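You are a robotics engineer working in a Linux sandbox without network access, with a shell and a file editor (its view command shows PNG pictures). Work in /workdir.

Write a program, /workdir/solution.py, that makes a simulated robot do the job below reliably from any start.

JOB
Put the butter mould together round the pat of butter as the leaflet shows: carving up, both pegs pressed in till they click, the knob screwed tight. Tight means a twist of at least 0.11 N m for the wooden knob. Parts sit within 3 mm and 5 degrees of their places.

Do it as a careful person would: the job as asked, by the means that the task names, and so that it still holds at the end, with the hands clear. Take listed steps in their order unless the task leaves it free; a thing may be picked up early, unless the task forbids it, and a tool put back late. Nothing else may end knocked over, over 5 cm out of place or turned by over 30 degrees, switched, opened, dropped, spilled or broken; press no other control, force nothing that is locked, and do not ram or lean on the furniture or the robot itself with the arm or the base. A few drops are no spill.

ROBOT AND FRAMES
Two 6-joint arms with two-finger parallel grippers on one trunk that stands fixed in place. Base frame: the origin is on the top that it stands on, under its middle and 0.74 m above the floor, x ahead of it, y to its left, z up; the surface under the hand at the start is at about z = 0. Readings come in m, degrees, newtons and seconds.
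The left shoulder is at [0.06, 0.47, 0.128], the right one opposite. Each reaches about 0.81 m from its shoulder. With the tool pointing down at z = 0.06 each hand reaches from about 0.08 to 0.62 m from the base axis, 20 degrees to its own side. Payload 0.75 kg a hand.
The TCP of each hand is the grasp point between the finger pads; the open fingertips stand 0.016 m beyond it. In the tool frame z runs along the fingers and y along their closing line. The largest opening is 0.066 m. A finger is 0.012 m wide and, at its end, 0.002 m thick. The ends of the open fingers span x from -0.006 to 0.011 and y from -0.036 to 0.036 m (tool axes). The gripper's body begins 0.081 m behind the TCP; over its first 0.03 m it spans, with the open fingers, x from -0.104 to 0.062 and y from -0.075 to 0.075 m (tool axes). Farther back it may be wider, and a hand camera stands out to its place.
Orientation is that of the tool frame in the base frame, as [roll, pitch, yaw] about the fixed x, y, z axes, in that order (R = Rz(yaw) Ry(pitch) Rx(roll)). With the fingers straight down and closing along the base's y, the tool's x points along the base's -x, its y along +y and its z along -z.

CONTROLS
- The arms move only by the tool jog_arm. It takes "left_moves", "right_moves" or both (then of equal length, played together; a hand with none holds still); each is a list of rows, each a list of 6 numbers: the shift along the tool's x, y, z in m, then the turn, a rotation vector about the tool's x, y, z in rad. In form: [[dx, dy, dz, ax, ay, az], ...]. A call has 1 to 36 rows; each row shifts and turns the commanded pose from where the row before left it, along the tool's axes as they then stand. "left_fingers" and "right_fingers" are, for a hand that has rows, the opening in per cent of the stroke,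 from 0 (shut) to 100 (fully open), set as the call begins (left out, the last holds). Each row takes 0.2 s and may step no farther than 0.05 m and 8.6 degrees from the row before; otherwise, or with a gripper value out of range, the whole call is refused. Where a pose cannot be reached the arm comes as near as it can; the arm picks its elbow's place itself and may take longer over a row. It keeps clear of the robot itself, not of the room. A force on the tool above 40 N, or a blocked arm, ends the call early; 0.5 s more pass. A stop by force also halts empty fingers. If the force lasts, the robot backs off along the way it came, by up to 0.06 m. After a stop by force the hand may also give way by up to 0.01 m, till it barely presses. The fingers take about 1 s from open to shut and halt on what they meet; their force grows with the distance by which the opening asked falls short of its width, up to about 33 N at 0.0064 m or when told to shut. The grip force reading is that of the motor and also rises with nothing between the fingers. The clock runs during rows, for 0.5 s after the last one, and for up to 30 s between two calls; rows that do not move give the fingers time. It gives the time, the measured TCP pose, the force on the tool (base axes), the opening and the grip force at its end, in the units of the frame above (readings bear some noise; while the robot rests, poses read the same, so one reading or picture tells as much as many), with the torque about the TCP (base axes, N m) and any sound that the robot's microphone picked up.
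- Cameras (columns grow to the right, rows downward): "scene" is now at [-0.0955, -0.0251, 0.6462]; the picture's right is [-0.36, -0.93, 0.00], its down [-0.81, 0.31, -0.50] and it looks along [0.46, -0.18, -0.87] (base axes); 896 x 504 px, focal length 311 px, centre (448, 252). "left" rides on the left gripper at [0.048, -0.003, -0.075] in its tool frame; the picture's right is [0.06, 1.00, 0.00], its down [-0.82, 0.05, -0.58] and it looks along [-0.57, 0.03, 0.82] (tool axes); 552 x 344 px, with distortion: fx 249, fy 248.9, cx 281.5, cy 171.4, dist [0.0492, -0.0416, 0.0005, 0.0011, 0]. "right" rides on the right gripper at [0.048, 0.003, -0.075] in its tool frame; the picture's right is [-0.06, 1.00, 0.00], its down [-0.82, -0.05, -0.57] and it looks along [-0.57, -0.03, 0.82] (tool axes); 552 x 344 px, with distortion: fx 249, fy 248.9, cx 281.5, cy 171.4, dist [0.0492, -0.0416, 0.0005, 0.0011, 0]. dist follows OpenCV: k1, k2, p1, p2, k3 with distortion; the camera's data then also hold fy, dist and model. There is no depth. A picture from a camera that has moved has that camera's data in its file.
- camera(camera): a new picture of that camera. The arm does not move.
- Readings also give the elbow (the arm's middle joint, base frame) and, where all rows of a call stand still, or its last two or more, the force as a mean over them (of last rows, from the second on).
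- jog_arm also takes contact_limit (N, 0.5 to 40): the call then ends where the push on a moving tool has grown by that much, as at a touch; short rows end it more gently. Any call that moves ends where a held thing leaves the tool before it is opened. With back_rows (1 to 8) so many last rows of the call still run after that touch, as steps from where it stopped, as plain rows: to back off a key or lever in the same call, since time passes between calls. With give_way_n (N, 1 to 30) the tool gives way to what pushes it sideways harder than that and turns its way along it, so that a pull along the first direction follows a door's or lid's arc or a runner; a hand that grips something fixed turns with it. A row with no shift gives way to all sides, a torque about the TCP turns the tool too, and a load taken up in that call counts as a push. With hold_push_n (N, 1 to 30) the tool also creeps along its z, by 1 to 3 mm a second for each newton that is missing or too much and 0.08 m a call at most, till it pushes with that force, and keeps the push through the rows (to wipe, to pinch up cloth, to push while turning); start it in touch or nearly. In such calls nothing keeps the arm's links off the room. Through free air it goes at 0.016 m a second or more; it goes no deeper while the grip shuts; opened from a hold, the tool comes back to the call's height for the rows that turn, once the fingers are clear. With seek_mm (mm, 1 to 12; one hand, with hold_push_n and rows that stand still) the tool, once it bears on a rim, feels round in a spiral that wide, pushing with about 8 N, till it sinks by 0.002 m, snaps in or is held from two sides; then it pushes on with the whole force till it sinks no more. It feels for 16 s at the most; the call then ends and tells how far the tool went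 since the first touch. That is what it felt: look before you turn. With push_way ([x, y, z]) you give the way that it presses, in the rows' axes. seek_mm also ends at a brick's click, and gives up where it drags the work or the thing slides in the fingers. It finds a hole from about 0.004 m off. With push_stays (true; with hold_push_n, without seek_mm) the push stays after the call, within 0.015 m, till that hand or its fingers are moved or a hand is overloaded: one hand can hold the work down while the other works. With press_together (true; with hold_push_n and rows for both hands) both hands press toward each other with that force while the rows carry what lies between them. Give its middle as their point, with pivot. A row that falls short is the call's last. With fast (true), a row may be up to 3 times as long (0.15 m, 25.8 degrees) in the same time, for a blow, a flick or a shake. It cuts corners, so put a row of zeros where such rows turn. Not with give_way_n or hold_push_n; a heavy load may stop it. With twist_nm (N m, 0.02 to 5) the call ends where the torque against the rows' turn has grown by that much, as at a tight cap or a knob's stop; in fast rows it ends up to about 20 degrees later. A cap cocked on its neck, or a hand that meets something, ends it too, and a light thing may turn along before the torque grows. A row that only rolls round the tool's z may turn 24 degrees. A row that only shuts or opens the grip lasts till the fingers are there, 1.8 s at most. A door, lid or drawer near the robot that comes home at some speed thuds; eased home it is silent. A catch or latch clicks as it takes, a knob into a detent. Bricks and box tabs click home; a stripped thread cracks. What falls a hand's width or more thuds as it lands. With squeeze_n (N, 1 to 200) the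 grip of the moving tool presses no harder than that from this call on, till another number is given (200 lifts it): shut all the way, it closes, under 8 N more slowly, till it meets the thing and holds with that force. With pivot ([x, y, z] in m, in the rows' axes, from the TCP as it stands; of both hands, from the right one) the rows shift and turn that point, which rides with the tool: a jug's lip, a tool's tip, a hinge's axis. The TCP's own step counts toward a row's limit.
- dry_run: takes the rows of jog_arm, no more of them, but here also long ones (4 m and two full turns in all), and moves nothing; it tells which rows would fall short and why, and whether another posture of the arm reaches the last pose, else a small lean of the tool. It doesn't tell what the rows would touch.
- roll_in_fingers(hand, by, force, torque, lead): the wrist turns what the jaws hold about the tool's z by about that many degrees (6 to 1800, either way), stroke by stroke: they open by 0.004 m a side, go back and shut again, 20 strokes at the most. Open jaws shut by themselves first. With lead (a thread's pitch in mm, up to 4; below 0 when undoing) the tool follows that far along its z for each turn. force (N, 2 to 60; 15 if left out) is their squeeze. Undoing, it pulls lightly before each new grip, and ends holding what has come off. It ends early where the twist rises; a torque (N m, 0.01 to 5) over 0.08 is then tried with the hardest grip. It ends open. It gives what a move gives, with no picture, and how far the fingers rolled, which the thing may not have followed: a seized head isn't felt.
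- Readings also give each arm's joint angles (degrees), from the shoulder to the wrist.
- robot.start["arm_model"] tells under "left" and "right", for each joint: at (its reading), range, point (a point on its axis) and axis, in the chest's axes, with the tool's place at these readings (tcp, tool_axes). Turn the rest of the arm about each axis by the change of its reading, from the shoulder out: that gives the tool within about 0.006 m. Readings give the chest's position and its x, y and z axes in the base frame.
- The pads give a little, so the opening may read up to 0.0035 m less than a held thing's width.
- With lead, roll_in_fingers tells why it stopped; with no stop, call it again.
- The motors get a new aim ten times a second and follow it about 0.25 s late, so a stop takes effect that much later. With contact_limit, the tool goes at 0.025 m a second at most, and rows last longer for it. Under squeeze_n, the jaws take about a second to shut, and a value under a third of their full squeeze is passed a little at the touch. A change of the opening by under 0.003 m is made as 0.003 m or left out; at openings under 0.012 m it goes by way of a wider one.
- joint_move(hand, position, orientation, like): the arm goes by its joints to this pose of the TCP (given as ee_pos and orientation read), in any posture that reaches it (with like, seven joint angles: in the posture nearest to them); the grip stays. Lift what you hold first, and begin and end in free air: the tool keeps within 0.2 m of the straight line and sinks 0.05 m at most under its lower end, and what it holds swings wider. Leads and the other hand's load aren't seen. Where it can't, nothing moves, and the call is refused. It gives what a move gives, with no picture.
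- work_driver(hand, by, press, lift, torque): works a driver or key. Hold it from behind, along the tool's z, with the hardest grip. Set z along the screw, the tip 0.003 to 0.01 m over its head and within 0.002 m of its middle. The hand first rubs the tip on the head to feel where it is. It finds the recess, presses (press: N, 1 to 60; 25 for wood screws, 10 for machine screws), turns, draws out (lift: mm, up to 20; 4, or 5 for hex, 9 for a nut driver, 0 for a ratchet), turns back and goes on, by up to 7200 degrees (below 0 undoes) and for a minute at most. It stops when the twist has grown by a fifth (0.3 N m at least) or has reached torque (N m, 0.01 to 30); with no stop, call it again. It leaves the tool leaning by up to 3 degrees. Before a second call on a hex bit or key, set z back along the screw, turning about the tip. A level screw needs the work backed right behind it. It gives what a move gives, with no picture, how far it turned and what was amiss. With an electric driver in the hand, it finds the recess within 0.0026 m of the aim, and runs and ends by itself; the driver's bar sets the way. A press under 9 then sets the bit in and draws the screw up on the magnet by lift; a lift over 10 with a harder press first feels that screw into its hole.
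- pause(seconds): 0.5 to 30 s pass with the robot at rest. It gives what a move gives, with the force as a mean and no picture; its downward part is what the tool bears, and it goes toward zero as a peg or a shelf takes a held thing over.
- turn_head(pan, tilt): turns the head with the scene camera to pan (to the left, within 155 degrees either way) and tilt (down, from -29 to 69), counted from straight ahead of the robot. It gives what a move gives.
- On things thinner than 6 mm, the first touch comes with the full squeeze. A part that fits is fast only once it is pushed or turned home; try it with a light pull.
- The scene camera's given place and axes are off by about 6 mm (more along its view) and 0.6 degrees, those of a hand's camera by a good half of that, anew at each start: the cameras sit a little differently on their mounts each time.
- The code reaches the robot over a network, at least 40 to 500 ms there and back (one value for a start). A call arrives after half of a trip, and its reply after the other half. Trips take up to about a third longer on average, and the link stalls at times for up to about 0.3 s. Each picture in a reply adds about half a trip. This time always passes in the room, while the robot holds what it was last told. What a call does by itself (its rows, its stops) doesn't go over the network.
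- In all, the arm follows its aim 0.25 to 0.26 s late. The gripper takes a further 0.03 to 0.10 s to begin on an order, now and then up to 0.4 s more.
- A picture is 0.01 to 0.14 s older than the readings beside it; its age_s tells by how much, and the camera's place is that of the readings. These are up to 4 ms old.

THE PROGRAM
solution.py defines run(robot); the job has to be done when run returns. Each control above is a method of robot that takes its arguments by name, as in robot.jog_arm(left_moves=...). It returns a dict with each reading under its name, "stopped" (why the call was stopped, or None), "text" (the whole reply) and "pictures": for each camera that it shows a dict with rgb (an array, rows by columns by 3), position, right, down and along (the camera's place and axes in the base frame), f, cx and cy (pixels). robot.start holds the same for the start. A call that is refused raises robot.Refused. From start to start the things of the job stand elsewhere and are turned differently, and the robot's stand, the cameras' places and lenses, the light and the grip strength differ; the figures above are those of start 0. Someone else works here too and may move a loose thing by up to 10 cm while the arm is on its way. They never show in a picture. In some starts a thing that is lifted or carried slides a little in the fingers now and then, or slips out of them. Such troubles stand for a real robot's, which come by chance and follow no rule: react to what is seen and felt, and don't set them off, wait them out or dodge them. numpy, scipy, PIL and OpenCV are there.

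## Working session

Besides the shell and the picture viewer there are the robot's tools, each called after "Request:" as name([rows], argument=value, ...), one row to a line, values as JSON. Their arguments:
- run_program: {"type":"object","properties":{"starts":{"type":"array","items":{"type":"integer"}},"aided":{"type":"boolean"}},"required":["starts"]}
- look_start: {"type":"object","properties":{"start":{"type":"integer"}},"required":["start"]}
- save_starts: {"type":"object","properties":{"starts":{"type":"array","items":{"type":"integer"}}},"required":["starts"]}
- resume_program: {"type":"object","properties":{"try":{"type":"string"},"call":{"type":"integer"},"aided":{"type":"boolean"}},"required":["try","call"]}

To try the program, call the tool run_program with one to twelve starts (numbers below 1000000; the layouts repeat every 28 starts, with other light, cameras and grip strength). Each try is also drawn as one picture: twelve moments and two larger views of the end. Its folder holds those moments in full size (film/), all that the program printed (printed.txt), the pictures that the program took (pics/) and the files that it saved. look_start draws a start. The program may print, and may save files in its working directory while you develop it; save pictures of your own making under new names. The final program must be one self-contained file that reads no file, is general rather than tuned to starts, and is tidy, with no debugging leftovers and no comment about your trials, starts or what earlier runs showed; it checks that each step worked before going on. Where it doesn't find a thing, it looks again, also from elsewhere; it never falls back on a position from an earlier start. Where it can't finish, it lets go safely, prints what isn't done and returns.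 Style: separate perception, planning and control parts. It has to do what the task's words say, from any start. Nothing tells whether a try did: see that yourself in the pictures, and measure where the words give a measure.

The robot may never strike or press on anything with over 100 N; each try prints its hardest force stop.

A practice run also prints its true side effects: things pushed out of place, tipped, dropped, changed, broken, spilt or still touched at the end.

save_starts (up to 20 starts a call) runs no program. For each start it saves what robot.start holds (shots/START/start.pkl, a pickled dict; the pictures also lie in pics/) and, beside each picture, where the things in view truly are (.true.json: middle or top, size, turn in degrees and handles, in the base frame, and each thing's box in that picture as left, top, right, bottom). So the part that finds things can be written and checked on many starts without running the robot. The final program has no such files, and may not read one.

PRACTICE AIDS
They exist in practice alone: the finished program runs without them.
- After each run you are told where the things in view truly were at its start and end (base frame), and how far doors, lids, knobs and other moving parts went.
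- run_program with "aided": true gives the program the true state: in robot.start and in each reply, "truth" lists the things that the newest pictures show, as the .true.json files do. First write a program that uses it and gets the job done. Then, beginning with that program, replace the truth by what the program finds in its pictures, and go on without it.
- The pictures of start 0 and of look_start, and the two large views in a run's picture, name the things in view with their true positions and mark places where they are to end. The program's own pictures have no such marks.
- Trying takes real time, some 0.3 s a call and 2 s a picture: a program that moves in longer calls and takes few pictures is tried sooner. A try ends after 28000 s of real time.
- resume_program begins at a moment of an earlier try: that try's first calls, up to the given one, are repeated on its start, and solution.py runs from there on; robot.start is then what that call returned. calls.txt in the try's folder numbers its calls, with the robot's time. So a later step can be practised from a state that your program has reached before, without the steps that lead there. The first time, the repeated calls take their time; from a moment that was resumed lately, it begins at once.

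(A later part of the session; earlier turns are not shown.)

```bash
cd /workdir; cat src/a_geometry.py src/b_models.py
```

```text
"""Assembles the butter mould with two arms, as its leaflet shows.

The file has five parts: geometry, the models of the things, perception,
planning, and control. Poses are 4 x 4 matrices in the base frame, in metres.
"""
import copy
import functools
import itertools

import cv2
import numpy as np
from scipy.optimize import least_squares, linprog
from scipy.spatial import cKDTree
from scipy.spatial.transform import Rotation

# ======================================================================
# Geometry
# ======================================================================

MM = 1e-3
DEG = np.pi / 180
EYE = np.eye(3)
X, Y, Z = EYE


class Trouble(Exception):
    """A step that did not work out."""


def turn(vector):
    return Rotation.from_rotvec(vector).as_matrix()


def turn_vector(rotation):
    return Rotation.from_matrix(rotation).as_rotvec()


def frame(rotation=EYE, position=(0, 0, 0)):
    pose = np.eye(4)
    pose[:3, :3], pose[:3, 3] = rotation, position
    return pose


def at(x, y, z, yaw=0):
    """A level pose, from millimetres and degrees."""
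    return frame(turn(Z * yaw * DEG), np.array([x, y, z]) * MM)


def inverse(pose):
    return frame(pose[:3, :3].T, -pose[:3, :3].T @ pose[:3, 3])


def carry(pose, points):
    """Points of a frame as its parent sees them; poses may come in a stack."""
    return points @ np.swapaxes(pose[..., :3, :3], -1, -2) + pose[..., None, :3, 3]


def nudged(pose, change):
    """The pose shifted and turned about its own origin, along its parent's axes."""
    return frame(turn(change[3:]) @ pose[:3, :3], pose[:3, 3] + change[:3])


def shifted(pose, shift):
    return frame(pose[:3, :3], pose[:3, 3] + shift)


def difference(pose, other):
    """The change by which `nudged` takes `other` to `pose`."""
    return np.r_[pose[:3, 3] - other[:3, 3], turn_vector(pose[:3, :3] @ other[:3, :3].T)]


def apart(pose, other):
    change = difference(pose, other)
    return np.linalg.norm(change[:3]), np.linalg.norm(change[3:])


def line(start, end, step, twist=None):
    """Evenly spaced poses after `start` and up to `end`."""
    count = int(max(np.divide(apart(end, start), [step, twist or step / MM * 0.4 * DEG]))) + 1
    return [nudged(start, difference(end, start) * (k + 1) / count) for k in range(count)]


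def unit(vectors):
    return vectors / (np.linalg.norm(vectors, axis=-1, keepdims=True) + 1e-12)


def span(reach, step):
    count = int(round(reach / step))
    return np.arange(-count, count + 1) * step


def spread(shift, tilt):
    """Six standard deviations from millimetres and degrees, one or three of each."""
    return np.r_[np.broadcast_to(shift, 3) * MM, np.broadcast_to(tilt, 3) * DEG]


def box(x0, x1, y0, y1, z0, z1):
    """Lower and upper corner of a box, from millimetres."""
    return np.sort(np.array([[x0, y0, z0], [x1, y1, z1]], float), axis=0) * MM


def box_distance(points, boxes):
    """Signed distance from each point to the nearest of the boxes."""
    excess = np.abs(points[..., None, :] - boxes.mean(1)) - (boxes[:, 1] - boxes[:, 0]) / 2
    outside = np.sqrt((np.maximum(excess, 0) ** 2).sum(-1))
    return (outside + np.minimum(excess.max(-1), 0)).min(-1)


def box_points(bounds, step):
    """Points that cover the faces of a box."""
    axes = [np.linspace(low, high, 1 + int(np.ceil((high - low) / step))) for low, high in bounds.T]
    points = np.array(list(itertools.product(*axes)))
    return points[(np.isclose(points, bounds[0]) | np.isclose(points, bounds[1])).any(1)]


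def behind(points, eye, boxes):
    """Which points the boxes hide from the eye."""
    ray = eye - points
    ray[np.abs(ray) < 1e-12] = 1e-12
    first = (boxes[:, 0] + 0.05 * MM - points[:, None]) / ray[:, None]
    second = (boxes[:, 1] - 0.05 * MM - points[:, None]) / ray[:, None]
    enter, leave = np.minimum(first, second).max(2), np.maximum(first, second).min(2)
    return ((leave > np.maximum(enter, 0)) & (enter < 1)).any(1)


class Kinematics:
    """One arm's chain of six joints; the angles carry the right arm's signs."""

    UPPER_ARM = np.array([0.05955, 0, 0.3])
    FOREARM, HAND = 0.3, 0.1998
    BEND = np.arctan2(UPPER_ARM[0], UPPER_ARM[2])
    LOW = np.array([-100, -100, 22, -150, 8, -170]) * DEG
    HIGH = np.array([100, 68, 170, 150, 123, 170]) * DEG

    def __init__(self, shoulder):
        self.shoulder = np.array(shoulder, float)

    @staticmethod
    def about_z(angle):
        c, s = np.cos(angle), np.sin(angle)
        return np.array([[c, -s, 0], [s, c, 0], [0, 0, 1]])

    @staticmethod
    def about_y(angle):
        c, s = np.cos(angle), np.sin(angle)
        return np.array([[c, 0, s], [0, 1, 0], [-s, 0, c]])

    def chain(self, q):
        """The elbow's place, the wrist's place and the tool's pose."""
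        upper = self.about_z(q[0]) @ self.about_y(q[1])
        fore = upper @ self.about_y(q[2])
        tool = fore @ self.about_z(q[3]) @ self.about_y(q[4]) @ self.about_z(q[5])
        elbow = self.shoulder + upper @ self.UPPER_ARM
        wrist = elbow + fore[:, 2] * self.FOREARM
        return elbow, wrist, frame(tool, wrist + tool[:, 2] * self.HAND)

    def forward(self, q):
        return self.chain(q)[2]

    def solve(self, pose):
        """Joint angles for the pose, elbow up; the arm is straight where it is out of reach."""
        wrist = pose[:3, 3] - pose[:3, 2] * self.HAND - self.shoulder
        upper, fore = np.linalg.norm(self.UPPER_ARM), self.FOREARM
        bend = np.arccos(np.clip((wrist @ wrist - upper ** 2 - fore ** 2) / (2 * upper * fore), -1, 1))
        waist = np.arctan2(wrist[1], wrist[0])
        shoulder = (np.arctan2(np.hypot(wrist[0], wrist[1]), wrist[2]) - self.BEND
                    - np.arctan2(fore * np.sin(bend), upper + fore * np.cos(bend)))
        elbow = bend + self.BEND
        rest = (self.about_z(waist) @ self.about_y(shoulder + elbow)).T @ pose[:3, :3]
        return np.array([waist, shoulder, elbow, np.arctan2(rest[1, 2], rest[0, 2]),
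                         np.arccos(np.clip(rest[2, 2], -1, 1)), np.arctan2(rest[2, 1], -rest[2, 0])])

    def levers(self, q):
        """How far the tool sinks for each radian that a joint turns."""
        height = self.forward(q)[2, 3]
        return np.array([height - self.forward(q + 1e-4 * step)[2, 3] for step in np.eye(6)]) / 1e-4

    def within_limits(self, q):
        return bool(np.all(q > self.LOW) and np.all(q < self.HIGH))


# ======================================================================
# Models of the things (millimetres; a part's origin is the middle of its top)
# ======================================================================


class Solid:
    """Boxes that hide what lies behind them and are in the way."""

    def __init__(self, boxes):
        self.boxes = np.array(boxes)
        self.bounds = np.array([self.boxes[:, 0].min(0), self.boxes[:, 1].max(0)])


class Shape(Solid):
    """A solid of boxes less boxes, or a turned profile, with the edges that pictures show.

    Marks are thin lines that help to find the shape but not to measure it; their edge numbers are negative.
    """

    def __init__(self, add=(), cut=(), circles=(), lines=(), marks=(), profile=None, rounding=0):
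        self.rounding = rounding * MM
        self.profile = None if profile is None else np.array(profile, float) * MM
        segments = [np.array(line, float) * MM for line in lines]
        circles = [np.array(circle, float) * MM for circle in circles]
        if profile is None:
            boxes, edges = self.carve(add, cut)
            segments += [edge - np.sign(edge - boxes[0].mean(0)) * self.rounding for edge in edges]
        else:
            pairs = zip(profile, profile[1:])
            boxes = [box(-r, r, -r, r, z0, z1) for (r0, z0), (r1, z1) in pairs for r in [0.42 * (r0 + r1)]]
            circles += [np.array([0, 0, z, r]) for r, z in self.profile]
        pieces = [self.along_line(*segment) for segment in segments]
        pieces += [self.along_circle(*circle) for circle in circles]
        marks = [self.along_line(*np.array(mark, float) * MM) for mark in marks]
        self.points, self.tangents, edge = self.joined(marks + pieces)
        self.edge = edge - len(marks)
        super().__init__(boxes)
        self.skin = np.concatenate([box_points(b, 8 * MM) for b in self.boxes])
        self.core = np.concatenate([0.6 * box_points(b, 12 * MM) + 0.4 * b.mean(0) for b in self.boxes])

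    @staticmethod
    def carve(add, cut):
        """Boxes that fill the solid, and its edges."""
        corners = np.array(list(add) + list(cut))
        grid = [np.unique(corners[:, :, axis].round(7)) for axis in range(3)]
        middles = np.stack(np.meshgrid(*[(g[1:] + g[:-1]) / 2 for g in grid], indexing="ij"), -1)
        full = np.zeros(middles.shape[:3], bool)
        for boxes, value in ((add, True), (cut, False)):
            for low, high in boxes:
                full[np.all((middles > low) & (middles < high), -1)] = value
        edges = []
        for axis in range(3):
            i, j = [other for other in range(3) if other != axis]
            cells = np.pad(full, 1).astype(int).transpose(i, j, axis)
            sharp = (cells[1:, 1:] + cells[:-1, 1:] + cells[1:, :-1] + cells[:-1, :-1]) % 2
            for a, b in zip(*np.nonzero(sharp.any(2))):
                for ends in np.nonzero(np.diff(sharp[a, b]))[0].reshape(-1, 2):
                    edge = np.zeros((2, 3))
                    edge[:, i], edge[:, j], edge[:, axis] = grid[i][a], grid[j][b], grid[axis][ends]
                    edges.append(edge)
        boxes, left = [], full.copy()
        while left.any():
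            low = np.array(np.unravel_index(np.argmax(left), left.shape))
            high = low + 1
            for axis, step in enumerate(np.eye(3, dtype=int)):
                while high[axis] < full.shape[axis] and full[tuple(map(slice, low, high + step))].all():
                    high = high + step
                while low[axis] > 0 and full[tuple(map(slice, low - step, high))].all():
                    low = low - step
            left[tuple(map(slice, low, high))] = False
            boxes.append([[grid[axis][corner[axis]] for axis in range(3)] for corner in (low, high)])
        return np.array(boxes), edges

    @staticmethod
    def along_line(start, end):
        length = np.linalg.norm(end - start)
        count = int(np.clip(length / (1.5 * MM), 1, 45))
        margin = min(0.5, 0.7 * MM / length)
        share = margin + (1 - 2 * margin) * (np.arange(count) + 0.5) / count
        return start + (end - start) * share[:, None], np.tile(unit(end - start), (count, 1))

    @staticmethod
    def along_circle(x, y, z, radius):
        angle = np.linspace(0, 2 * np.pi, int(np.clip(radius * 4 / MM, 12, 40)), endpoint=False)
        cos, sin, zero = np.cos(angle), np.sin(angle), 0 * angle
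        return [x, y, z] + radius * np.c_[cos, sin, zero], np.c_[-sin, cos, zero]

    @staticmethod
    def joined(pieces):
        edge = np.concatenate([[k] * len(points) for k, (points, _) in enumerate(pieces)])
        return np.concatenate([p for p, _ in pieces]), np.concatenate([t for _, t in pieces]), edge

    def outline(self, eye):
        """The edge points that the shape itself leaves in sight, their tangents and edge numbers."""
        points, tangents, edge = self.points, self.tangents, self.edge
        if self.profile is not None:
            points, tangents, edge, seen = self.turned_outline(eye)
        elif self.rounding:
            outward = np.sign(points - self.bounds.mean(0)) * (1 - np.abs(tangents))
            normal = unit(np.cross(tangents, eye - points))
            normal *= np.sign((normal * outward).sum(1))[:, None]
            points, seen = points + normal * self.rounding, (normal * outward > -1e-6).all(1)
        else:
            seen = ~behind(points, eye, self.boxes)
        return points[seen], tangents[seen], edge[seen]

    def turned_outline(self, eye):
        points, tangents, edge = self.points, self.tangents, self.edge
        bearing, distance = np.arctan2(eye[1], eye[0]), np.hypot(eye[0], eye[1]) + 1e-9
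        for (r0, z0), (r1, z1) in zip(self.profile, self.profile[1:]):
            cos = (r0 + (r1 - r0) / (z1 - z0 - 1e-9) * (eye[2] - z0)) / distance
            for angle in bearing + np.arccos(cos) * np.array([1, -1]) if abs(cos) < 1 else ():
                out = np.array([np.cos(angle), np.sin(angle), 0])
                more, along = self.along_line(out * r0 + Z * z0, out * r1 + Z * z1)
                points, tangents = np.r_[points, more], np.r_[tangents, along]
                edge = np.r_[edge, [edge[-1] + 1] * len(more)]
        steps = np.geomspace(0.5 * MM, 0.11, 40)[:, None, None]
        probe = points + unit(eye - points) * steps
        radius = np.interp(-probe[..., 2], -self.profile[:, 1], self.profile[:, 0], left=0, right=0)
        return points, tangents, edge, ~(np.hypot(probe[..., 0], probe[..., 1]) < radius - 0.03 * MM).any(0)


def both_ends(*boxes):
    return [b for one in boxes for b in (one, np.sort(one * [-1, 1, 1], axis=0))]


def both_sides(*boxes):
    return [b for one in boxes for b in (one, np.sort(one * [1, -1, 1], axis=0))]


BOARD_TOP = 12 * MM
SHAPES = {
    "base": Shape([box(-105, 105, -60, 60, -20, 0)],
                  [box(-49.9, 49.9, -29.9, 29.9, -4, 1)] + both_sides(box(-30.4, 30.4, 31.6, 40.4, -12, 1)),
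                  circles=[(73, 0, 0, 4.3), (-73, 0, 0, 4.3)]),
    "block": Shape([box(-49.5, 49.5, -29.5, 29.5, -12, 0)], circles=[(0, 0, 0, 5.2)],
                   marks=[[(-41, y, 0), (41, y, 0)] for y in (-23.9, 23.9)]
                   + [[(x, -20, 0), (x, 20, 0)] for x in (-44.4, 44.4)]),
    "butter": Shape([box(-47, 47, -27, 27, -40, 0)], rounding=4.2),
    "side": Shape([box(-90, 90, -6, 6, -62, 0), box(-30, 30, -4, 4, -73, -62)],
                  both_ends(box(49.6, 58.6, 1, 7, -63, 1), box(64.6, 81.5, -7, 7, -8, 1))),
    "end": Shape([box(-4, 4, -34.5, 34.5, -62, 0)]),
    "yoke": Shape([box(-8, 8, -53, 53, -34, 0)], [box(-9, 9, -43, 43, -35, -14)], circles=[(0, 0, 0, 4.6)]),
    "peg": Shape(profile=[(5, 0), (9, -4), (9, -15.5), (4, -20), (4, -96.5)]),
    "plate": Shape([box(-49, 49, -29, 29, -12, 0)]),
    "knob": Shape(profile=[(12, 0), (16, -5), (15.1, -17.7), (10.2, -23), (9.8, -32)]),
    "board": Shape([box(-155, 155, -420, 420, -12, 0), box(23, 127, -280, -190, 0, 14),
                    box(-127, -43, -223, -147, 0, 16), box(69, 101, -50, 50, 0, 34.5)]),
}

# What else stands about: the leaning leaflet (in the work board's frame), the camera's pole and the arms' feet.
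LEAFLET = Solid([box(0, 20, -235, 235, 0, 300)]), at(165, 272, -12) @ frame(turn(Y * 28 * DEG))
STANDS = Solid([box(-50, 65, -55, 55, 0, 30), box(-60, 40, -35, 35, 0, 200), box(-90, 15, -35, 35, 0, 400)]
               + both_sides(box(-150, 110, 365, 575, 0, 22), box(0, 170, 420, 530, 0, 22),
                            box(-20, 140, 392, 548, 0, 170))), np.eye(4)

FOREARM = Solid([box(-30, 330, -35, 35, -35, 35)])

# Log red over green, log blue over green and log green, each against the work board's.
RED_WOOD, PALE_WOOD, DARK_WOOD = (1.35, -1.16, -0.3), (0.69, -0.69, 1.1), (1.1, -0.7, -1.4)
COLOURS = {"base": RED_WOOD, "plate": RED_WOOD, "butter": (0.52, -1.44, 1.5), "yoke": DARK_WOOD,
           "knob": DARK_WOOD, "block": PALE_WOOD, "side": PALE_WOOD, "end": PALE_WOOD, "peg": PALE_WOOD}

# Where the racks hold their parts, in the work board's frame.
RACKED = {"side": [at(43, -235, 76, -90), at(107, -235, 76, -90)],
          "end": [at(-85, -161, 62, -90), at(-85, -209, 62, -90)],
          "peg": [at(85, 28, 96.5), at(85, -28, 96.5)]}

# Where the parts belong, in the base's frame, and the turns that leave each part as it is.
SEATS = {"block": [at(0, 0, 8)], "butter": [at(0, 0, 48)], "side": [at(0, -36, 62), at(0, 36, 62, 180)],
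         "end": [at(54.1, 0, 62), at(-54.1, 0, 62)], "yoke": [at(73, 0, 68), at(-73, 0, 68)],
         "peg": [at(73, 0, 87.5), at(-73, 0, 87.5)], "plate": [at(0, 0, 60)], "knob": [at(0, 0, 92)]}
ROUND = [at(0, 0, 0, yaw) for yaw in range(0, 360, 20)]
ALIKE = {kind: {"side": ROUND[:1], "peg": ROUND, "knob": ROUND}.get(kind, ROUND[::9]) for kind in SEATS}

# The ways in which a loose part may lie.
ON_X_FACE, ON_Y_FACE = turn(Y * 90 * DEG), turn(X * 90 * DEG)
LYING = {"yoke": [EYE, ON_X_FACE], "side": [ON_Y_FACE, ON_Y_FACE.T], "end": [ON_X_FACE], "peg": [ON_X_FACE]}

# The edges of a finger that its camera sees, from the finger's inner face.
FINGER_TIP, FINGER_HEEL = np.array([9.13, 0.23, 17.19]) * MM, np.array([-0.82, -0.25, 15.99]) * MM
FINGER_INNER, FINGER_OUTER = np.array([-21.35, 5.53, -40]) * MM, np.array([15.18, 15.58, -15]) * MM


def on_finger(points, side, opening):
    return points * [1, side, 1] + Y * side * opening / 2


def finger_shape(opening):
    lines = [(FINGER_TIP, FINGER_HEEL), (FINGER_HEEL, FINGER_INNER), (FINGER_TIP, FINGER_OUTER)]
    return Shape([box(-1, 1, -1, 1, -301, -300)],
                 lines=[on_finger(np.array(line), side, opening) / MM for line in lines for side in (1, -1)])


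@functools.lru_cache(None)
def hand_model(opening):
    """The hand as a shape, and points on it with the room that each of them needs."""
    levels = np.array([17, 14, 10, 5, 0, -8, -18, -30, -42, -56, -74.0])
    back = np.interp(-levels, [-17, 42, 56, 74], [-1, -33, -33, -22])
    front = np.interp(-levels, [-17, 42, 56, 74], [9.5, 26, 26, 22])
    inner = opening / MM / 2 + np.interp(-levels, [-10, 42], [0, 4])
    outer = opening / MM / 2 + np.interp(-levels, [-17, 42], [2, 29])
    finger = np.array([(x, side * y, z) for z, x0, x1, y0, y1 in zip(levels, back, front, inner, outer)
                       for x in np.linspace(x0, x1, 5) for y in (y0, y1) for side in (1, -1)]) * MM
    body = [box(-28, 28, -76, 76, -106, -74), box(35, 63, -13, 13, -88, -62),
            box(-110, -28, -23, 23, -137, -82), box(-35, 35, -38, 38, -225, -106)]
    points = np.concatenate([finger] + [box_points(b, 14 * MM) for b in body])
    slabs = both_sides(*[box(back[k + 1], front[k + 1], inner[k], outer[k + 1], levels[k + 1], levels[k])
                         for k in range(len(levels) - 1)])
    return Solid(np.array(slabs + body)), points, np.interp(-points[:, 2], [-0.005, 0.07], [0, 0.007])
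```

```bash
cd /workdir; cat src/c_perception.py src/d_world.py
```

```text
# ======================================================================
# Perception
# ======================================================================


class Picture:
    """A camera's picture together with the camera's pose."""

    def __init__(self, data):
        self.rgb = np.asarray(data["rgb"])
        self.focal = np.array([data["f"], data.get("fy") or data["f"]])
        self.centre = np.array([data["cx"], data["cy"]])
        self.distortion = np.zeros(5) if data.get("dist") is None else np.array(data["dist"], float)
        left, _, right = np.linalg.svd(np.array([data["right"], data["down"], data["along"]]).T)
        self.pose = frame(left @ right, data["position"])
        self.light = cv2.GaussianBlur((self.rgb.astype(np.float32) / 255) ** 2.2, (0, 0), 0.6)
        self.clear = np.zeros(self.rgb.shape[:2], np.uint8)
        self.clear[3:-3, 3:-3] = 1
        self.fields = {}

    def pixels(self, points):
        local = (points - self.pose[:3, 3]) @ self.pose[:3, :3]
        depth = np.maximum(local[..., 2], MM)
        x, y = local[..., 0] / depth, local[..., 1] / depth
        r2 = np.minimum(x * x + y * y, 2.2)
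        k1, k2, p1, p2, k3 = self.distortion
        gain = 1 + r2 * (k1 + r2 * (k2 + r2 * k3))
        return np.stack([x * gain + 2 * p1 * x * y + p2 * (r2 + 2 * x * x),
                         y * gain + p1 * (r2 + 2 * y * y) + 2 * p2 * x * y], -1) * self.focal + self.centre

    @staticmethod
    def sample(image, pixels, how=cv2.INTER_LINEAR):
        flat = np.clip(pixels, -9, 9999).reshape(-1, 1, 2).astype(np.float32)
        rows = [cv2.remap(image, flat[k:k + 32000], None, how) for k in range(0, len(flat), 32000)]
        values = np.concatenate(rows) if rows else np.zeros((0,) + image.shape[2:])
        return values.reshape(pixels.shape[:-1] + image.shape[2:])

    def shows(self, pixels):
        return self.sample(self.clear, pixels, cv2.INTER_NEAREST) > 0

    def mask_fingers(self, tool, opening):
        share = np.linspace(0, 1, 8)[:, None]
        outer = FINGER_TIP + (FINGER_OUTER - FINGER_TIP) * share
        inner = FINGER_HEEL + (FINGER_INNER - FINGER_HEEL) * 1.15 * share
        rim = np.r_[inner[::-1], outer, FINGER_OUTER + Y * 0.07 * share]
        hidden = np.zeros_like(self.clear)
        for side in (1, -1):
            polygon = self.pixels(carry(tool, on_finger(rim, side, opening)))
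            polygon = np.r_[polygon, [[polygon[-1, 0], 2 * len(hidden)]]]
            cv2.fillPoly(hidden, [polygon.round().astype(np.int32)], 1)
        self.clear &= 1 - cv2.dilate(hidden, np.ones((7, 7), np.uint8))

    def edge_field(self, blur):
        """Each pixel's edge direction as a doubled angle, shorter where the edge is faint."""
        if blur not in self.fields:
            smooth = cv2.GaussianBlur(self.rgb.astype(np.float32), (0, 0), blur)
            gx, gy = cv2.Sobel(smooth, cv2.CV_32F, 1, 0) / 8, cv2.Sobel(smooth, cv2.CV_32F, 0, 1) / 8
            xx, xy, yy = (gx * gx).sum(2), (gx * gy).sum(2), (gy * gy).sum(2)
            field = np.dstack([xx - yy, 2 * xy]) / (xx + yy + 30 / blur ** 2)[..., None]
            self.fields[blur] = cv2.GaussianBlur(field * self.clear[..., None], (0, 0), 0.6 * blur)
        return self.fields[blur]

    def find_edges(self, pixels, normals, reach):
        """How far along its normal each pixel's edge lies, and how sure that is (0 to 1)."""
        offsets = span(reach + 1, 0.5)
        along = normals[:, None, None, ::-1] * [-1, 1] * np.array([-1.2, 0, 1.2])[:, None]
        line = pixels[:, None] + offsets[:, None] * normals[:, None]
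        light = np.maximum(self.sample(self.light, line[:, :, None] + along, cv2.INTER_CUBIC).mean(2), 0)
        slope = np.linalg.norm(light[:, 2:] - light[:, :-2], axis=2)
        shade = 255 * light ** (1 / 2.2)
        contrast = np.linalg.norm(shade[:, 3:-1] - shade[:, 1:-3], axis=2)
        before, middle, after = slope[:, :-2], slope[:, 1:-1], slope[:, 2:]
        contrast *= (middle >= before) & (middle > after) & self.shows(line[:, 2:-2])
        offsets = offsets[2:-2]
        best = np.arange(len(pixels)), np.argmax(np.sqrt(contrast) * np.exp(-(offsets / reach) ** 2), 1)
        curve = np.minimum(before[best] - 2 * middle[best] + after[best], -1e-9)
        fine = 0.5 * np.clip(0.5 * (before[best] - after[best]) / curve, -1, 1)
        return offsets[best[1]] + fine, np.clip((contrast[best] - 3) / 8, 0, 1)

    def silhouette(self, shape, pose):
        covered = np.zeros_like(self.clear)
        for bounds in shape.boxes:
            corners = self.pixels(carry(pose, box_points(bounds, 1))).clip(-2000, 3000)
            cv2.fillConvexPoly(covered, cv2.convexHull(corners.round().astype(np.int32)), 1)
        return covered

    def projected_edges(self, pose, points, tangents):
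        """Pixels and unit normals of edge points; poses may come in a stack."""
        pixels = self.pixels(carry(pose, points))
        along = unit(self.pixels(carry(pose, points + 0.1 * MM * tangents)) - pixels)
        return pixels, along[..., ::-1] * [-1, 1]


def edges_in_sight(picture, shape, pose, others=(), gap=0.0):
    """The shape's edge points and tangents that the picture should show.

    With `gap`, marks and edges that run closer to each other than so many pixels are left out.
    """
    eye = picture.pose[:3, 3]
    points, tangents, edge = shape.outline(carry(inverse(pose), eye[None])[0])
    placed = carry(pose, points)
    pixels, normals = picture.projected_edges(pose, points, tangents)
    keep = picture.shows(pixels) & (np.abs((unit(placed - eye) * (tangents @ pose[:3, :3].T)).sum(1)) < 0.97)
    for other, other_pose in others:
        back = inverse(other_pose)
        keep[keep] = ~behind(carry(back, placed[keep]), carry(back, eye[None])[0], other.boxes)
    points, tangents, edge, pixels, normals = (a[keep] for a in (points, tangents, edge, pixels, normals))
    keep = (edge >= 0) | (gap == 0)
    if gap and len(points):
        a, b = cKDTree(pixels).query_pairs(gap + 3, output_type="ndarray").T
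        across = np.abs(((pixels[a] - pixels[b]) * normals[a]).sum(1))
        close = (edge[a] != edge[b]) & (np.abs((normals[a] * normals[b]).sum(1)) > 0.9)
        close &= (across < gap) & (across > 0.3)
        keep[a[close]] = keep[b[close]] = False
    return points[keep], tangents[keep]


def thinned(arrays, most):
    pick = np.linspace(0, len(arrays[0]) - 1, min(most, len(arrays[0]))).astype(int)
    return [array[pick] for array in arrays]


def edge_agreement(picture, points, tangents, poses, blur):
    """For each pose, how well the picture's edges run along the given ones (-1 to 1)."""
    scores = []
    for first in range(0, len(poses), 1000):
        pixels, normals = picture.projected_edges(poses[first:first + 1000], points, tangents)
        field = picture.sample(picture.edge_field(blur), pixels)
        nx, ny = normals[..., 0], normals[..., 1]
        scores.append((field[..., 0] * (nx * nx - ny * ny) + 2 * field[..., 1] * nx * ny).mean(1))
    return np.concatenate(scores)


def pose_grid(pose, shifts, turns=((0, 0, 0),)):
    """The pose under every combination of the shifts (three lists) and the turns."""
    shifts = np.array(list(itertools.product(*shifts)))
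    poses = np.tile(pose, (len(turns), len(shifts), 1, 1))
    poses[..., :3, :3] = (turn(np.array(turns, float)) @ pose[:3, :3])[:, None]
    poses[..., :3, 3] += shifts
    return poses.reshape(-1, 4, 4)


class Fit:
    """A pose that fits a picture, the share of its edges found there, and its covariance."""

    def __init__(self, pose, quality=0.0, count=0, covariance=None):
        self.pose, self.quality, self.count, self.covariance = pose, quality, count, covariance


def edge_slopes(picture, pose, points, normals):
    """The pixels of edge points, and how they move along their normals as the pose is nudged."""
    trials = np.array([pose] + [nudged(pose, 1e-6 * step) for step in np.eye(6)])
    pixels = picture.pixels(carry(trials, points))
    return pixels[0], ((pixels[1:] - pixels[0]) * normals).sum(-1).T / 1e-6


def doubt(picture, shape, pose, spots, others):
    """How unsure a fit to this view would leave the places of the shape at the given spots."""
    points, tangents = edges_in_sight(picture, shape, pose, others, gap=3)
    information = np.diag(spread(5, 5) ** -2)
    if len(points):
        slope = edge_slopes(picture, pose, points, picture.projected_edges(pose, points, tangents)[1])[1]
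        information += slope.T @ slope / 4
    motions = [np.c_[EYE, np.cross(arm, EYE)] for arm in spots - pose[:3, 3]]
    return np.sqrt(np.mean([np.trace(m @ np.linalg.solve(information, m.T)) for m in motions]))


def fit_edges(picture, shape, pose, sigma, others=(), axes=EYE, expected=None, reaches=(5, 3, 2, 1.5)):
    """Moves the pose till the shape's edges lie on the picture's.

    `sigma` tells how far, along and about `axes`, the pose may lie from `expected`.
    """
    expected = pose if expected is None else expected
    whiten = np.kron(np.eye(2), axes.T) / sigma[:, None]
    for reach in reaches:
        points, tangents = edges_in_sight(picture, shape, pose, others, gap=2.2 if reach <= 3 else 0)
        if len(points) < 12:
            return Fit(pose)
        pixels, normals = picture.projected_edges(pose, points, tangents)
        offset, sure = picture.find_edges(pixels, normals, reach)
        targets = pixels + normals * offset[:, None]
        for _ in range(4):
            pixels, slope = edge_slopes(picture, pose, points, normals)
            miss = ((pixels - targets) * normals).sum(1)
            weight = sure / (1 + (miss / (0.2 * reach)) ** 2) / (0.4 * reach) ** 2
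            information = slope.T @ (slope * weight[:, None]) + whiten.T @ whiten
            pull = slope.T @ (weight * miss) + whiten.T @ whiten @ difference(pose, expected)
            pose = nudged(pose, -np.linalg.solve(information, pull))
    quality = np.mean(sure * np.exp(-0.5 * (miss / 0.6) ** 2))
    return Fit(pose, quality, len(points), np.linalg.inv(information))


def best_fit(picture, shape, poses, sigma, others=(), axes=EYE, blur=1.5, tries=3):
    """Fits the shape, beginning from the most promising of the poses."""
    points, tangents = thinned(edges_in_sight(picture, shape, poses[len(poses) // 2], others), 160)
    best = Fit(poses[len(poses) // 2])
    if len(points) < 12:
        return best
    scores = edge_agreement(picture, points, tangents, poses, blur)
    probes = picture.pixels(carry(poses, thinned([points], 5)[0]))
    for _ in range(tries):
        top = np.argmax(scores)
        fit = fit_edges(picture, shape, poses[top], sigma, others, axes)
        best = max(best, fit, key=lambda f: f.quality)
        scores[np.linalg.norm(probes - probes[top], axis=-1).mean(1) < 3 * blur] = -1
        if best.quality > 0.8 or scores.max() < 0:
            break
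    return best


def fit_held(picture, shape, tool, grip, slack, others):
    """Fits a part that may have slid by `slack` between the fingers, and swung about their closing line."""
    step = max(slack / 6, MM)
    shifts = pose_grid(np.eye(4), [span(slack, step), span(2 * MM, 2 * MM), span(slack, step)],
                       np.outer(span(slack / MM * 1.5 * DEG, step / MM * DEG), Y))
    pads = frame(position=FINGER_END - Z * 5 * MM)
    return best_fit(picture, shape, tool @ pads @ shifts @ inverse(pads) @ grip, spread([5, 2, 5], [1, 5, 1]),
                    others, tool[:3, :3], blur=max(1.2, step / MM), tries=4)


def ground_height(points, board):
    local = carry(inverse(board), points)
    return BOARD_TOP * np.all(np.abs(local[..., :2]) < SHAPES["board"].bounds[1, :2], -1)


def laid(shape, lying, yaw, spot):
    """The level pose of a shape that lies in a given way with its middle over a spot."""
    corners = shape.bounds @ lying.T
    return frame(turn(Z * yaw), spot) @ frame(lying, -np.r_[corners.mean(0)[:2], corners[:, 2].min()])


def resting(shape, pose, board):
    """The pose in which the shape comes to rest there: flat, or leaning on the board's edge."""
    middle = carry(pose, shape.bounds.mean(0)[None])[0]
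    points = carry(pose, shape.skin)
    points = points[points[:, 2] < middle[2]]
    arm = points - middle
    lift, roll, pitch = linprog([1, 0, 0], -np.c_[np.ones(len(arm)), arm[:, 1], -arm[:, 0]],
                                points[:, 2] - ground_height(points, board),
                                bounds=[(None, None), (-0.3, 0.3), (-0.3, 0.3)]).x
    tilt = turn([roll, pitch, 0])
    return frame(tilt @ pose[:3, :3], middle + Z * lift + tilt @ (pose[:3, 3] - middle))


def rests_near(shape, pose, board):
    """The resting poses that a slightly wrong idea of the board's edge leaves open."""
    found = []
    for shift in [(0, 0, 0), *itertools.product((0.012, -0.012), (0.012, -0.012), [0])]:
        rest = resting(shape, pose, shifted(board, shift))
        new = all(apart(rest, other)[0] > 4 * MM or apart(rest, other)[1] > 4 * DEG for other in found)
        if new and apart(rest, pose)[1] < 0.29:
            found.append(rest)
    return found or [pose]


class Survey:
    """Finds the work board and the loose parts in a picture of the scene camera."""

    def __init__(self, picture):
        self.picture = picture
        logs = np.log(picture.light + 0.002)
        patch = np.array(list(itertools.product(span(0.1, 0.005) + 0.35, span(0.3, 0.005), [BOARD_TOP])))
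        seen = picture.sample(logs, picture.pixels(patch))
        blue = seen[:, 2] - seen[:, 0]
        logs -= np.median(seen[blue >= np.percentile(blue, 70)], 0)
        self.tones = np.dstack([logs[..., 0] - logs[..., 1], logs[..., 2] - logs[..., 1], logs[..., 1]])

    def likeness(self, kind, others):
        """How much each pixel that shows none of the other things has the colour of this kind of part."""
        likeness = np.exp(-0.5 * (((self.tones - COLOURS[kind]) / [0.2, 0.22, 0.8]) ** 2).sum(2))
        for shape, pose in others:
            if shape is not SHAPES["board"]:
                likeness *= 1 - self.picture.silhouette(shape, pose)
        return likeness.astype(np.float32)

    def board(self):
        poses = pose_grid(at(350, 0, 12), (span(0.1, 0.005), span(0.2, 0.005), [0]),
                          Z * span(6 * DEG, 1 * DEG)[:, None])
        return best_fit(self.picture, SHAPES["board"], poses, spread([20, 20, 10], [1, 1, 5]))

    def merit(self, shape, pose, likeness, others):
        """Rewards edges and colour where the pose has them, and punishes the colour round about."""
        edges = edges_in_sight(self.picture, shape, pose, others)
        if len(edges[0]) < 12:
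            return 0
        inside = self.picture.silhouette(shape, pose)
        around = cv2.dilate(inside, np.ones((15, 15))) - cv2.dilate(inside, np.ones((3, 3)))
        colour = ((likeness * inside).sum() - (likeness ** 2 * around).sum()) / inside.sum()
        return edge_agreement(self.picture, *edges, pose[None], 0.8)[0] + colour

    def candidates(self, shape, lying, board, likeness):
        """The likeliest level poses of a part that lies in a given way, by colour and edges."""
        picture, found = self.picture, []
        places = np.array(list(itertools.product(span(0.3, 0.005) + 0.35, span(0.6, 0.005), [0])))
        places[:, 2] = ground_height(places, board)
        density = picture.sample(cv2.GaussianBlur(likeness, (0, 0), 5),
                                 picture.pixels(places + 0.7 * Z * np.ptp((shape.bounds @ lying.T)[:, 2])))
        spots = places[density > 0.3 * density.max()]
        tiles = np.unique(np.floor(spots[:, :2] / 0.12), axis=0, return_inverse=True)[1].ravel()
        round_part = shape.profile is not None and lying is EYE
        yaws = [0] if round_part else np.arange(0, 180 if lying is EYE else 360, 6)
        for tile, yaw in itertools.product(np.unique(tiles), yaws):
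            poses = np.tile(laid(shape, lying, yaw * DEG, np.zeros(3)), (np.sum(tiles == tile), 1, 1))
            poses[:, :3, 3] += spots[tiles == tile]
            edges = thinned(edges_in_sight(picture, shape, poses[len(poses) // 2]), 70)
            if len(edges[0]) > 12:
                inside = picture.pixels(carry(poses, thinned([shape.core], 30)[0]))
                scores = edge_agreement(picture, *edges, poses, 1.2) + 0.7 * picture.sample(likeness, inside).mean(1)
                found += [(scores[k], poses[k]) for k in np.argsort(-scores)[:2]]
        chosen = []
        for _, pose in sorted(found, key=lambda item: -item[0])[:100]:
            if all(apart(pose, other)[0] > 0.008 or apart(pose, other)[1] > 10 * DEG for other in chosen):
                chosen.append(pose)
        return chosen[:6]

    def find(self, kind, board, others):
        """The best fit of a kind of part anywhere but in the places of the other things."""
        shape, best = SHAPES[kind], Fit(None)
        likeness = self.likeness(kind, others)
        for lying in LYING.get(kind, [EYE]):
            for pose in self.candidates(shape, lying, board, likeness):
                for rest in rests_near(shape, pose, board):
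                    fitted = fit_edges(self.picture, shape, rest, spread([10, 10, 1], [1, 1, 8]), others,
                                       reaches=(4, 3, 2, 1.5)).pose
                    fit = Fit(fitted, self.merit(shape, fitted, likeness, others))
                    best = max(best, fit, key=lambda f: f.quality)
        return best


class Part:
    """What is known of a part: where it is, and whether it is in a rack, in a hand or in its seat."""

    def __init__(self, kind, pose=None, racked=False):
        self.kind, self.shape, self.pose, self.racked = kind, SHAPES[kind], pose, racked
        self.seat = None
        self.holder = None


class World:
    """The things on the table as last seen."""

    LOOSE = ("base", "butter", "plate", "block", "yoke", "yoke", "knob")

    def __init__(self):
        self.board = None
        self.parts = [Part(kind) for kind in self.LOOSE]
        self.parts += [Part(kind, racked=True) for kind in RACKED for _ in RACKED[kind]]
        self.base = self.parts[0]

    def of_kind(self, kind):
        return [part for part in self.parts if part.kind == kind]

    def set_board(self, pose):
        self.board = levelled(pose, BOARD_TOP)
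        for kind in RACKED:
            for part, place in zip(self.of_kind(kind), RACKED[kind]):
                if part.racked:
                    part.pose = self.board @ place

    def move_base(self, pose):
        """Takes the seated parts along."""
        motion = pose @ inverse(self.base.pose)
        for part in self.parts:
            if part is self.base or part.seat is not None:
                part.pose = motion @ part.pose

    def things(self, *but):
        """Shapes and poses of all that stands on the table."""
        return ([(SHAPES["board"], self.board), (LEAFLET[0], self.board @ LEAFLET[1])]
                + [(part.shape, part.pose) for part in self.parts
                   if part.pose is not None and part.holder is None and part not in but])


def levelled(pose, height):
    return frame(turn(Z * np.arctan2(pose[1, 0], pose[0, 0])), [pose[0, 3], pose[1, 3], height])


class Calibration:
    """How an arm's true joint angles and its camera's true mount differ from the readings."""

    MOUNTS = {"left": frame(turn([-0.4901, -0.4604, 1.4583]), [0.0478, -0.0028, -0.0743]),
              "right": frame(turn([-0.4695, -0.4968, 1.5731]), [0.048, 0.0031, -0.0744])}
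    PRIOR = np.array([2.5] * 6 + [0.7] * 3) * DEG

    def __init__(self, name, kinematics):
        self.kinematics = kinematics
        self.read_mount = self.mount = self.MOUNTS[name]
        self.terms = np.zeros(9)
        self.views = []

    def error(self, q, terms=None):
        """True less read angles: an offset for each joint, and a sag for the three that carry weight."""
        terms = self.terms if terms is None else terms
        upper, fore, hand = np.sin(np.cumsum([q[1] + Kinematics.BEND, q[2] - Kinematics.BEND, q[4]]))
        sag = terms[6:] * [upper + 0.6 * fore + 0.2 * hand - 1, fore + 0.4 * hand - 1, hand]
        return terms[:6] + [0, sag[0], sag[1], 0, sag[2], 0]

    def true_angles(self, read_pose, terms=None):
        q = self.kinematics.solve(read_pose)
        return q + self.error(q, terms)

    def read_angles(self, q):
        return q - self.error(q - self.error(q))

    def fit_mount(self, shots):
        """Finds the camera's place on the hand from pictures of the fingers at given openings."""
        sigma, poses = spread(3, 0.25), []
        for data, opening in shots:
            picture = Picture(data)
            picture.pose = self.read_mount
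            grid = pose_grid(np.eye(4), [span(9 * MM, MM)] * 3)
            fit = best_fit(picture, finger_shape(opening), grid, sigma)
            if fit.quality > 0.5:
                poses.append((np.linalg.inv(fit.covariance), difference(fit.pose, np.eye(4))))
        if not poses:
            return False
        change = np.linalg.solve(sum(w for w, _ in poses), sum(w @ x for w, x in poses))
        self.mount = inverse(nudged(np.eye(4), change)) @ self.read_mount
        return True


def fit_joints(calibrations, base):
    """Fits the arms' joint errors and the base's pose to all views of the base; returns that pose."""
    def base_pose(x):
        return nudged(base, np.r_[x[-3:-1], 0, 0, 0, x[-1]])

    def misses(x):
        out = [x[-3:] / [0.01, 0.01, 2 * DEG]]
        for calibration, terms in zip(calibrations, x[:-3].reshape(-1, 9)):
            out.append(terms / calibration.PRIOR)
            for read_pose, seen in calibration.views:
                tool = calibration.kinematics.forward(calibration.true_angles(read_pose, terms))
                out.append(difference(tool @ calibration.mount @ seen, base_pose(x)) / spread(0.7, 0.15))
        return np.concatenate(out)

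    guess = np.r_[np.concatenate([c.terms for c in calibrations]), np.zeros(3)]
    x = least_squares(misses, guess, x_scale=0.01).x
    x = least_squares(misses, x, x_scale=0.01, loss="cauchy", f_scale=3).x
    for calibration, terms in zip(calibrations, x[:-3].reshape(-1, 9)):
        calibration.terms = terms
    return base_pose(x)
```

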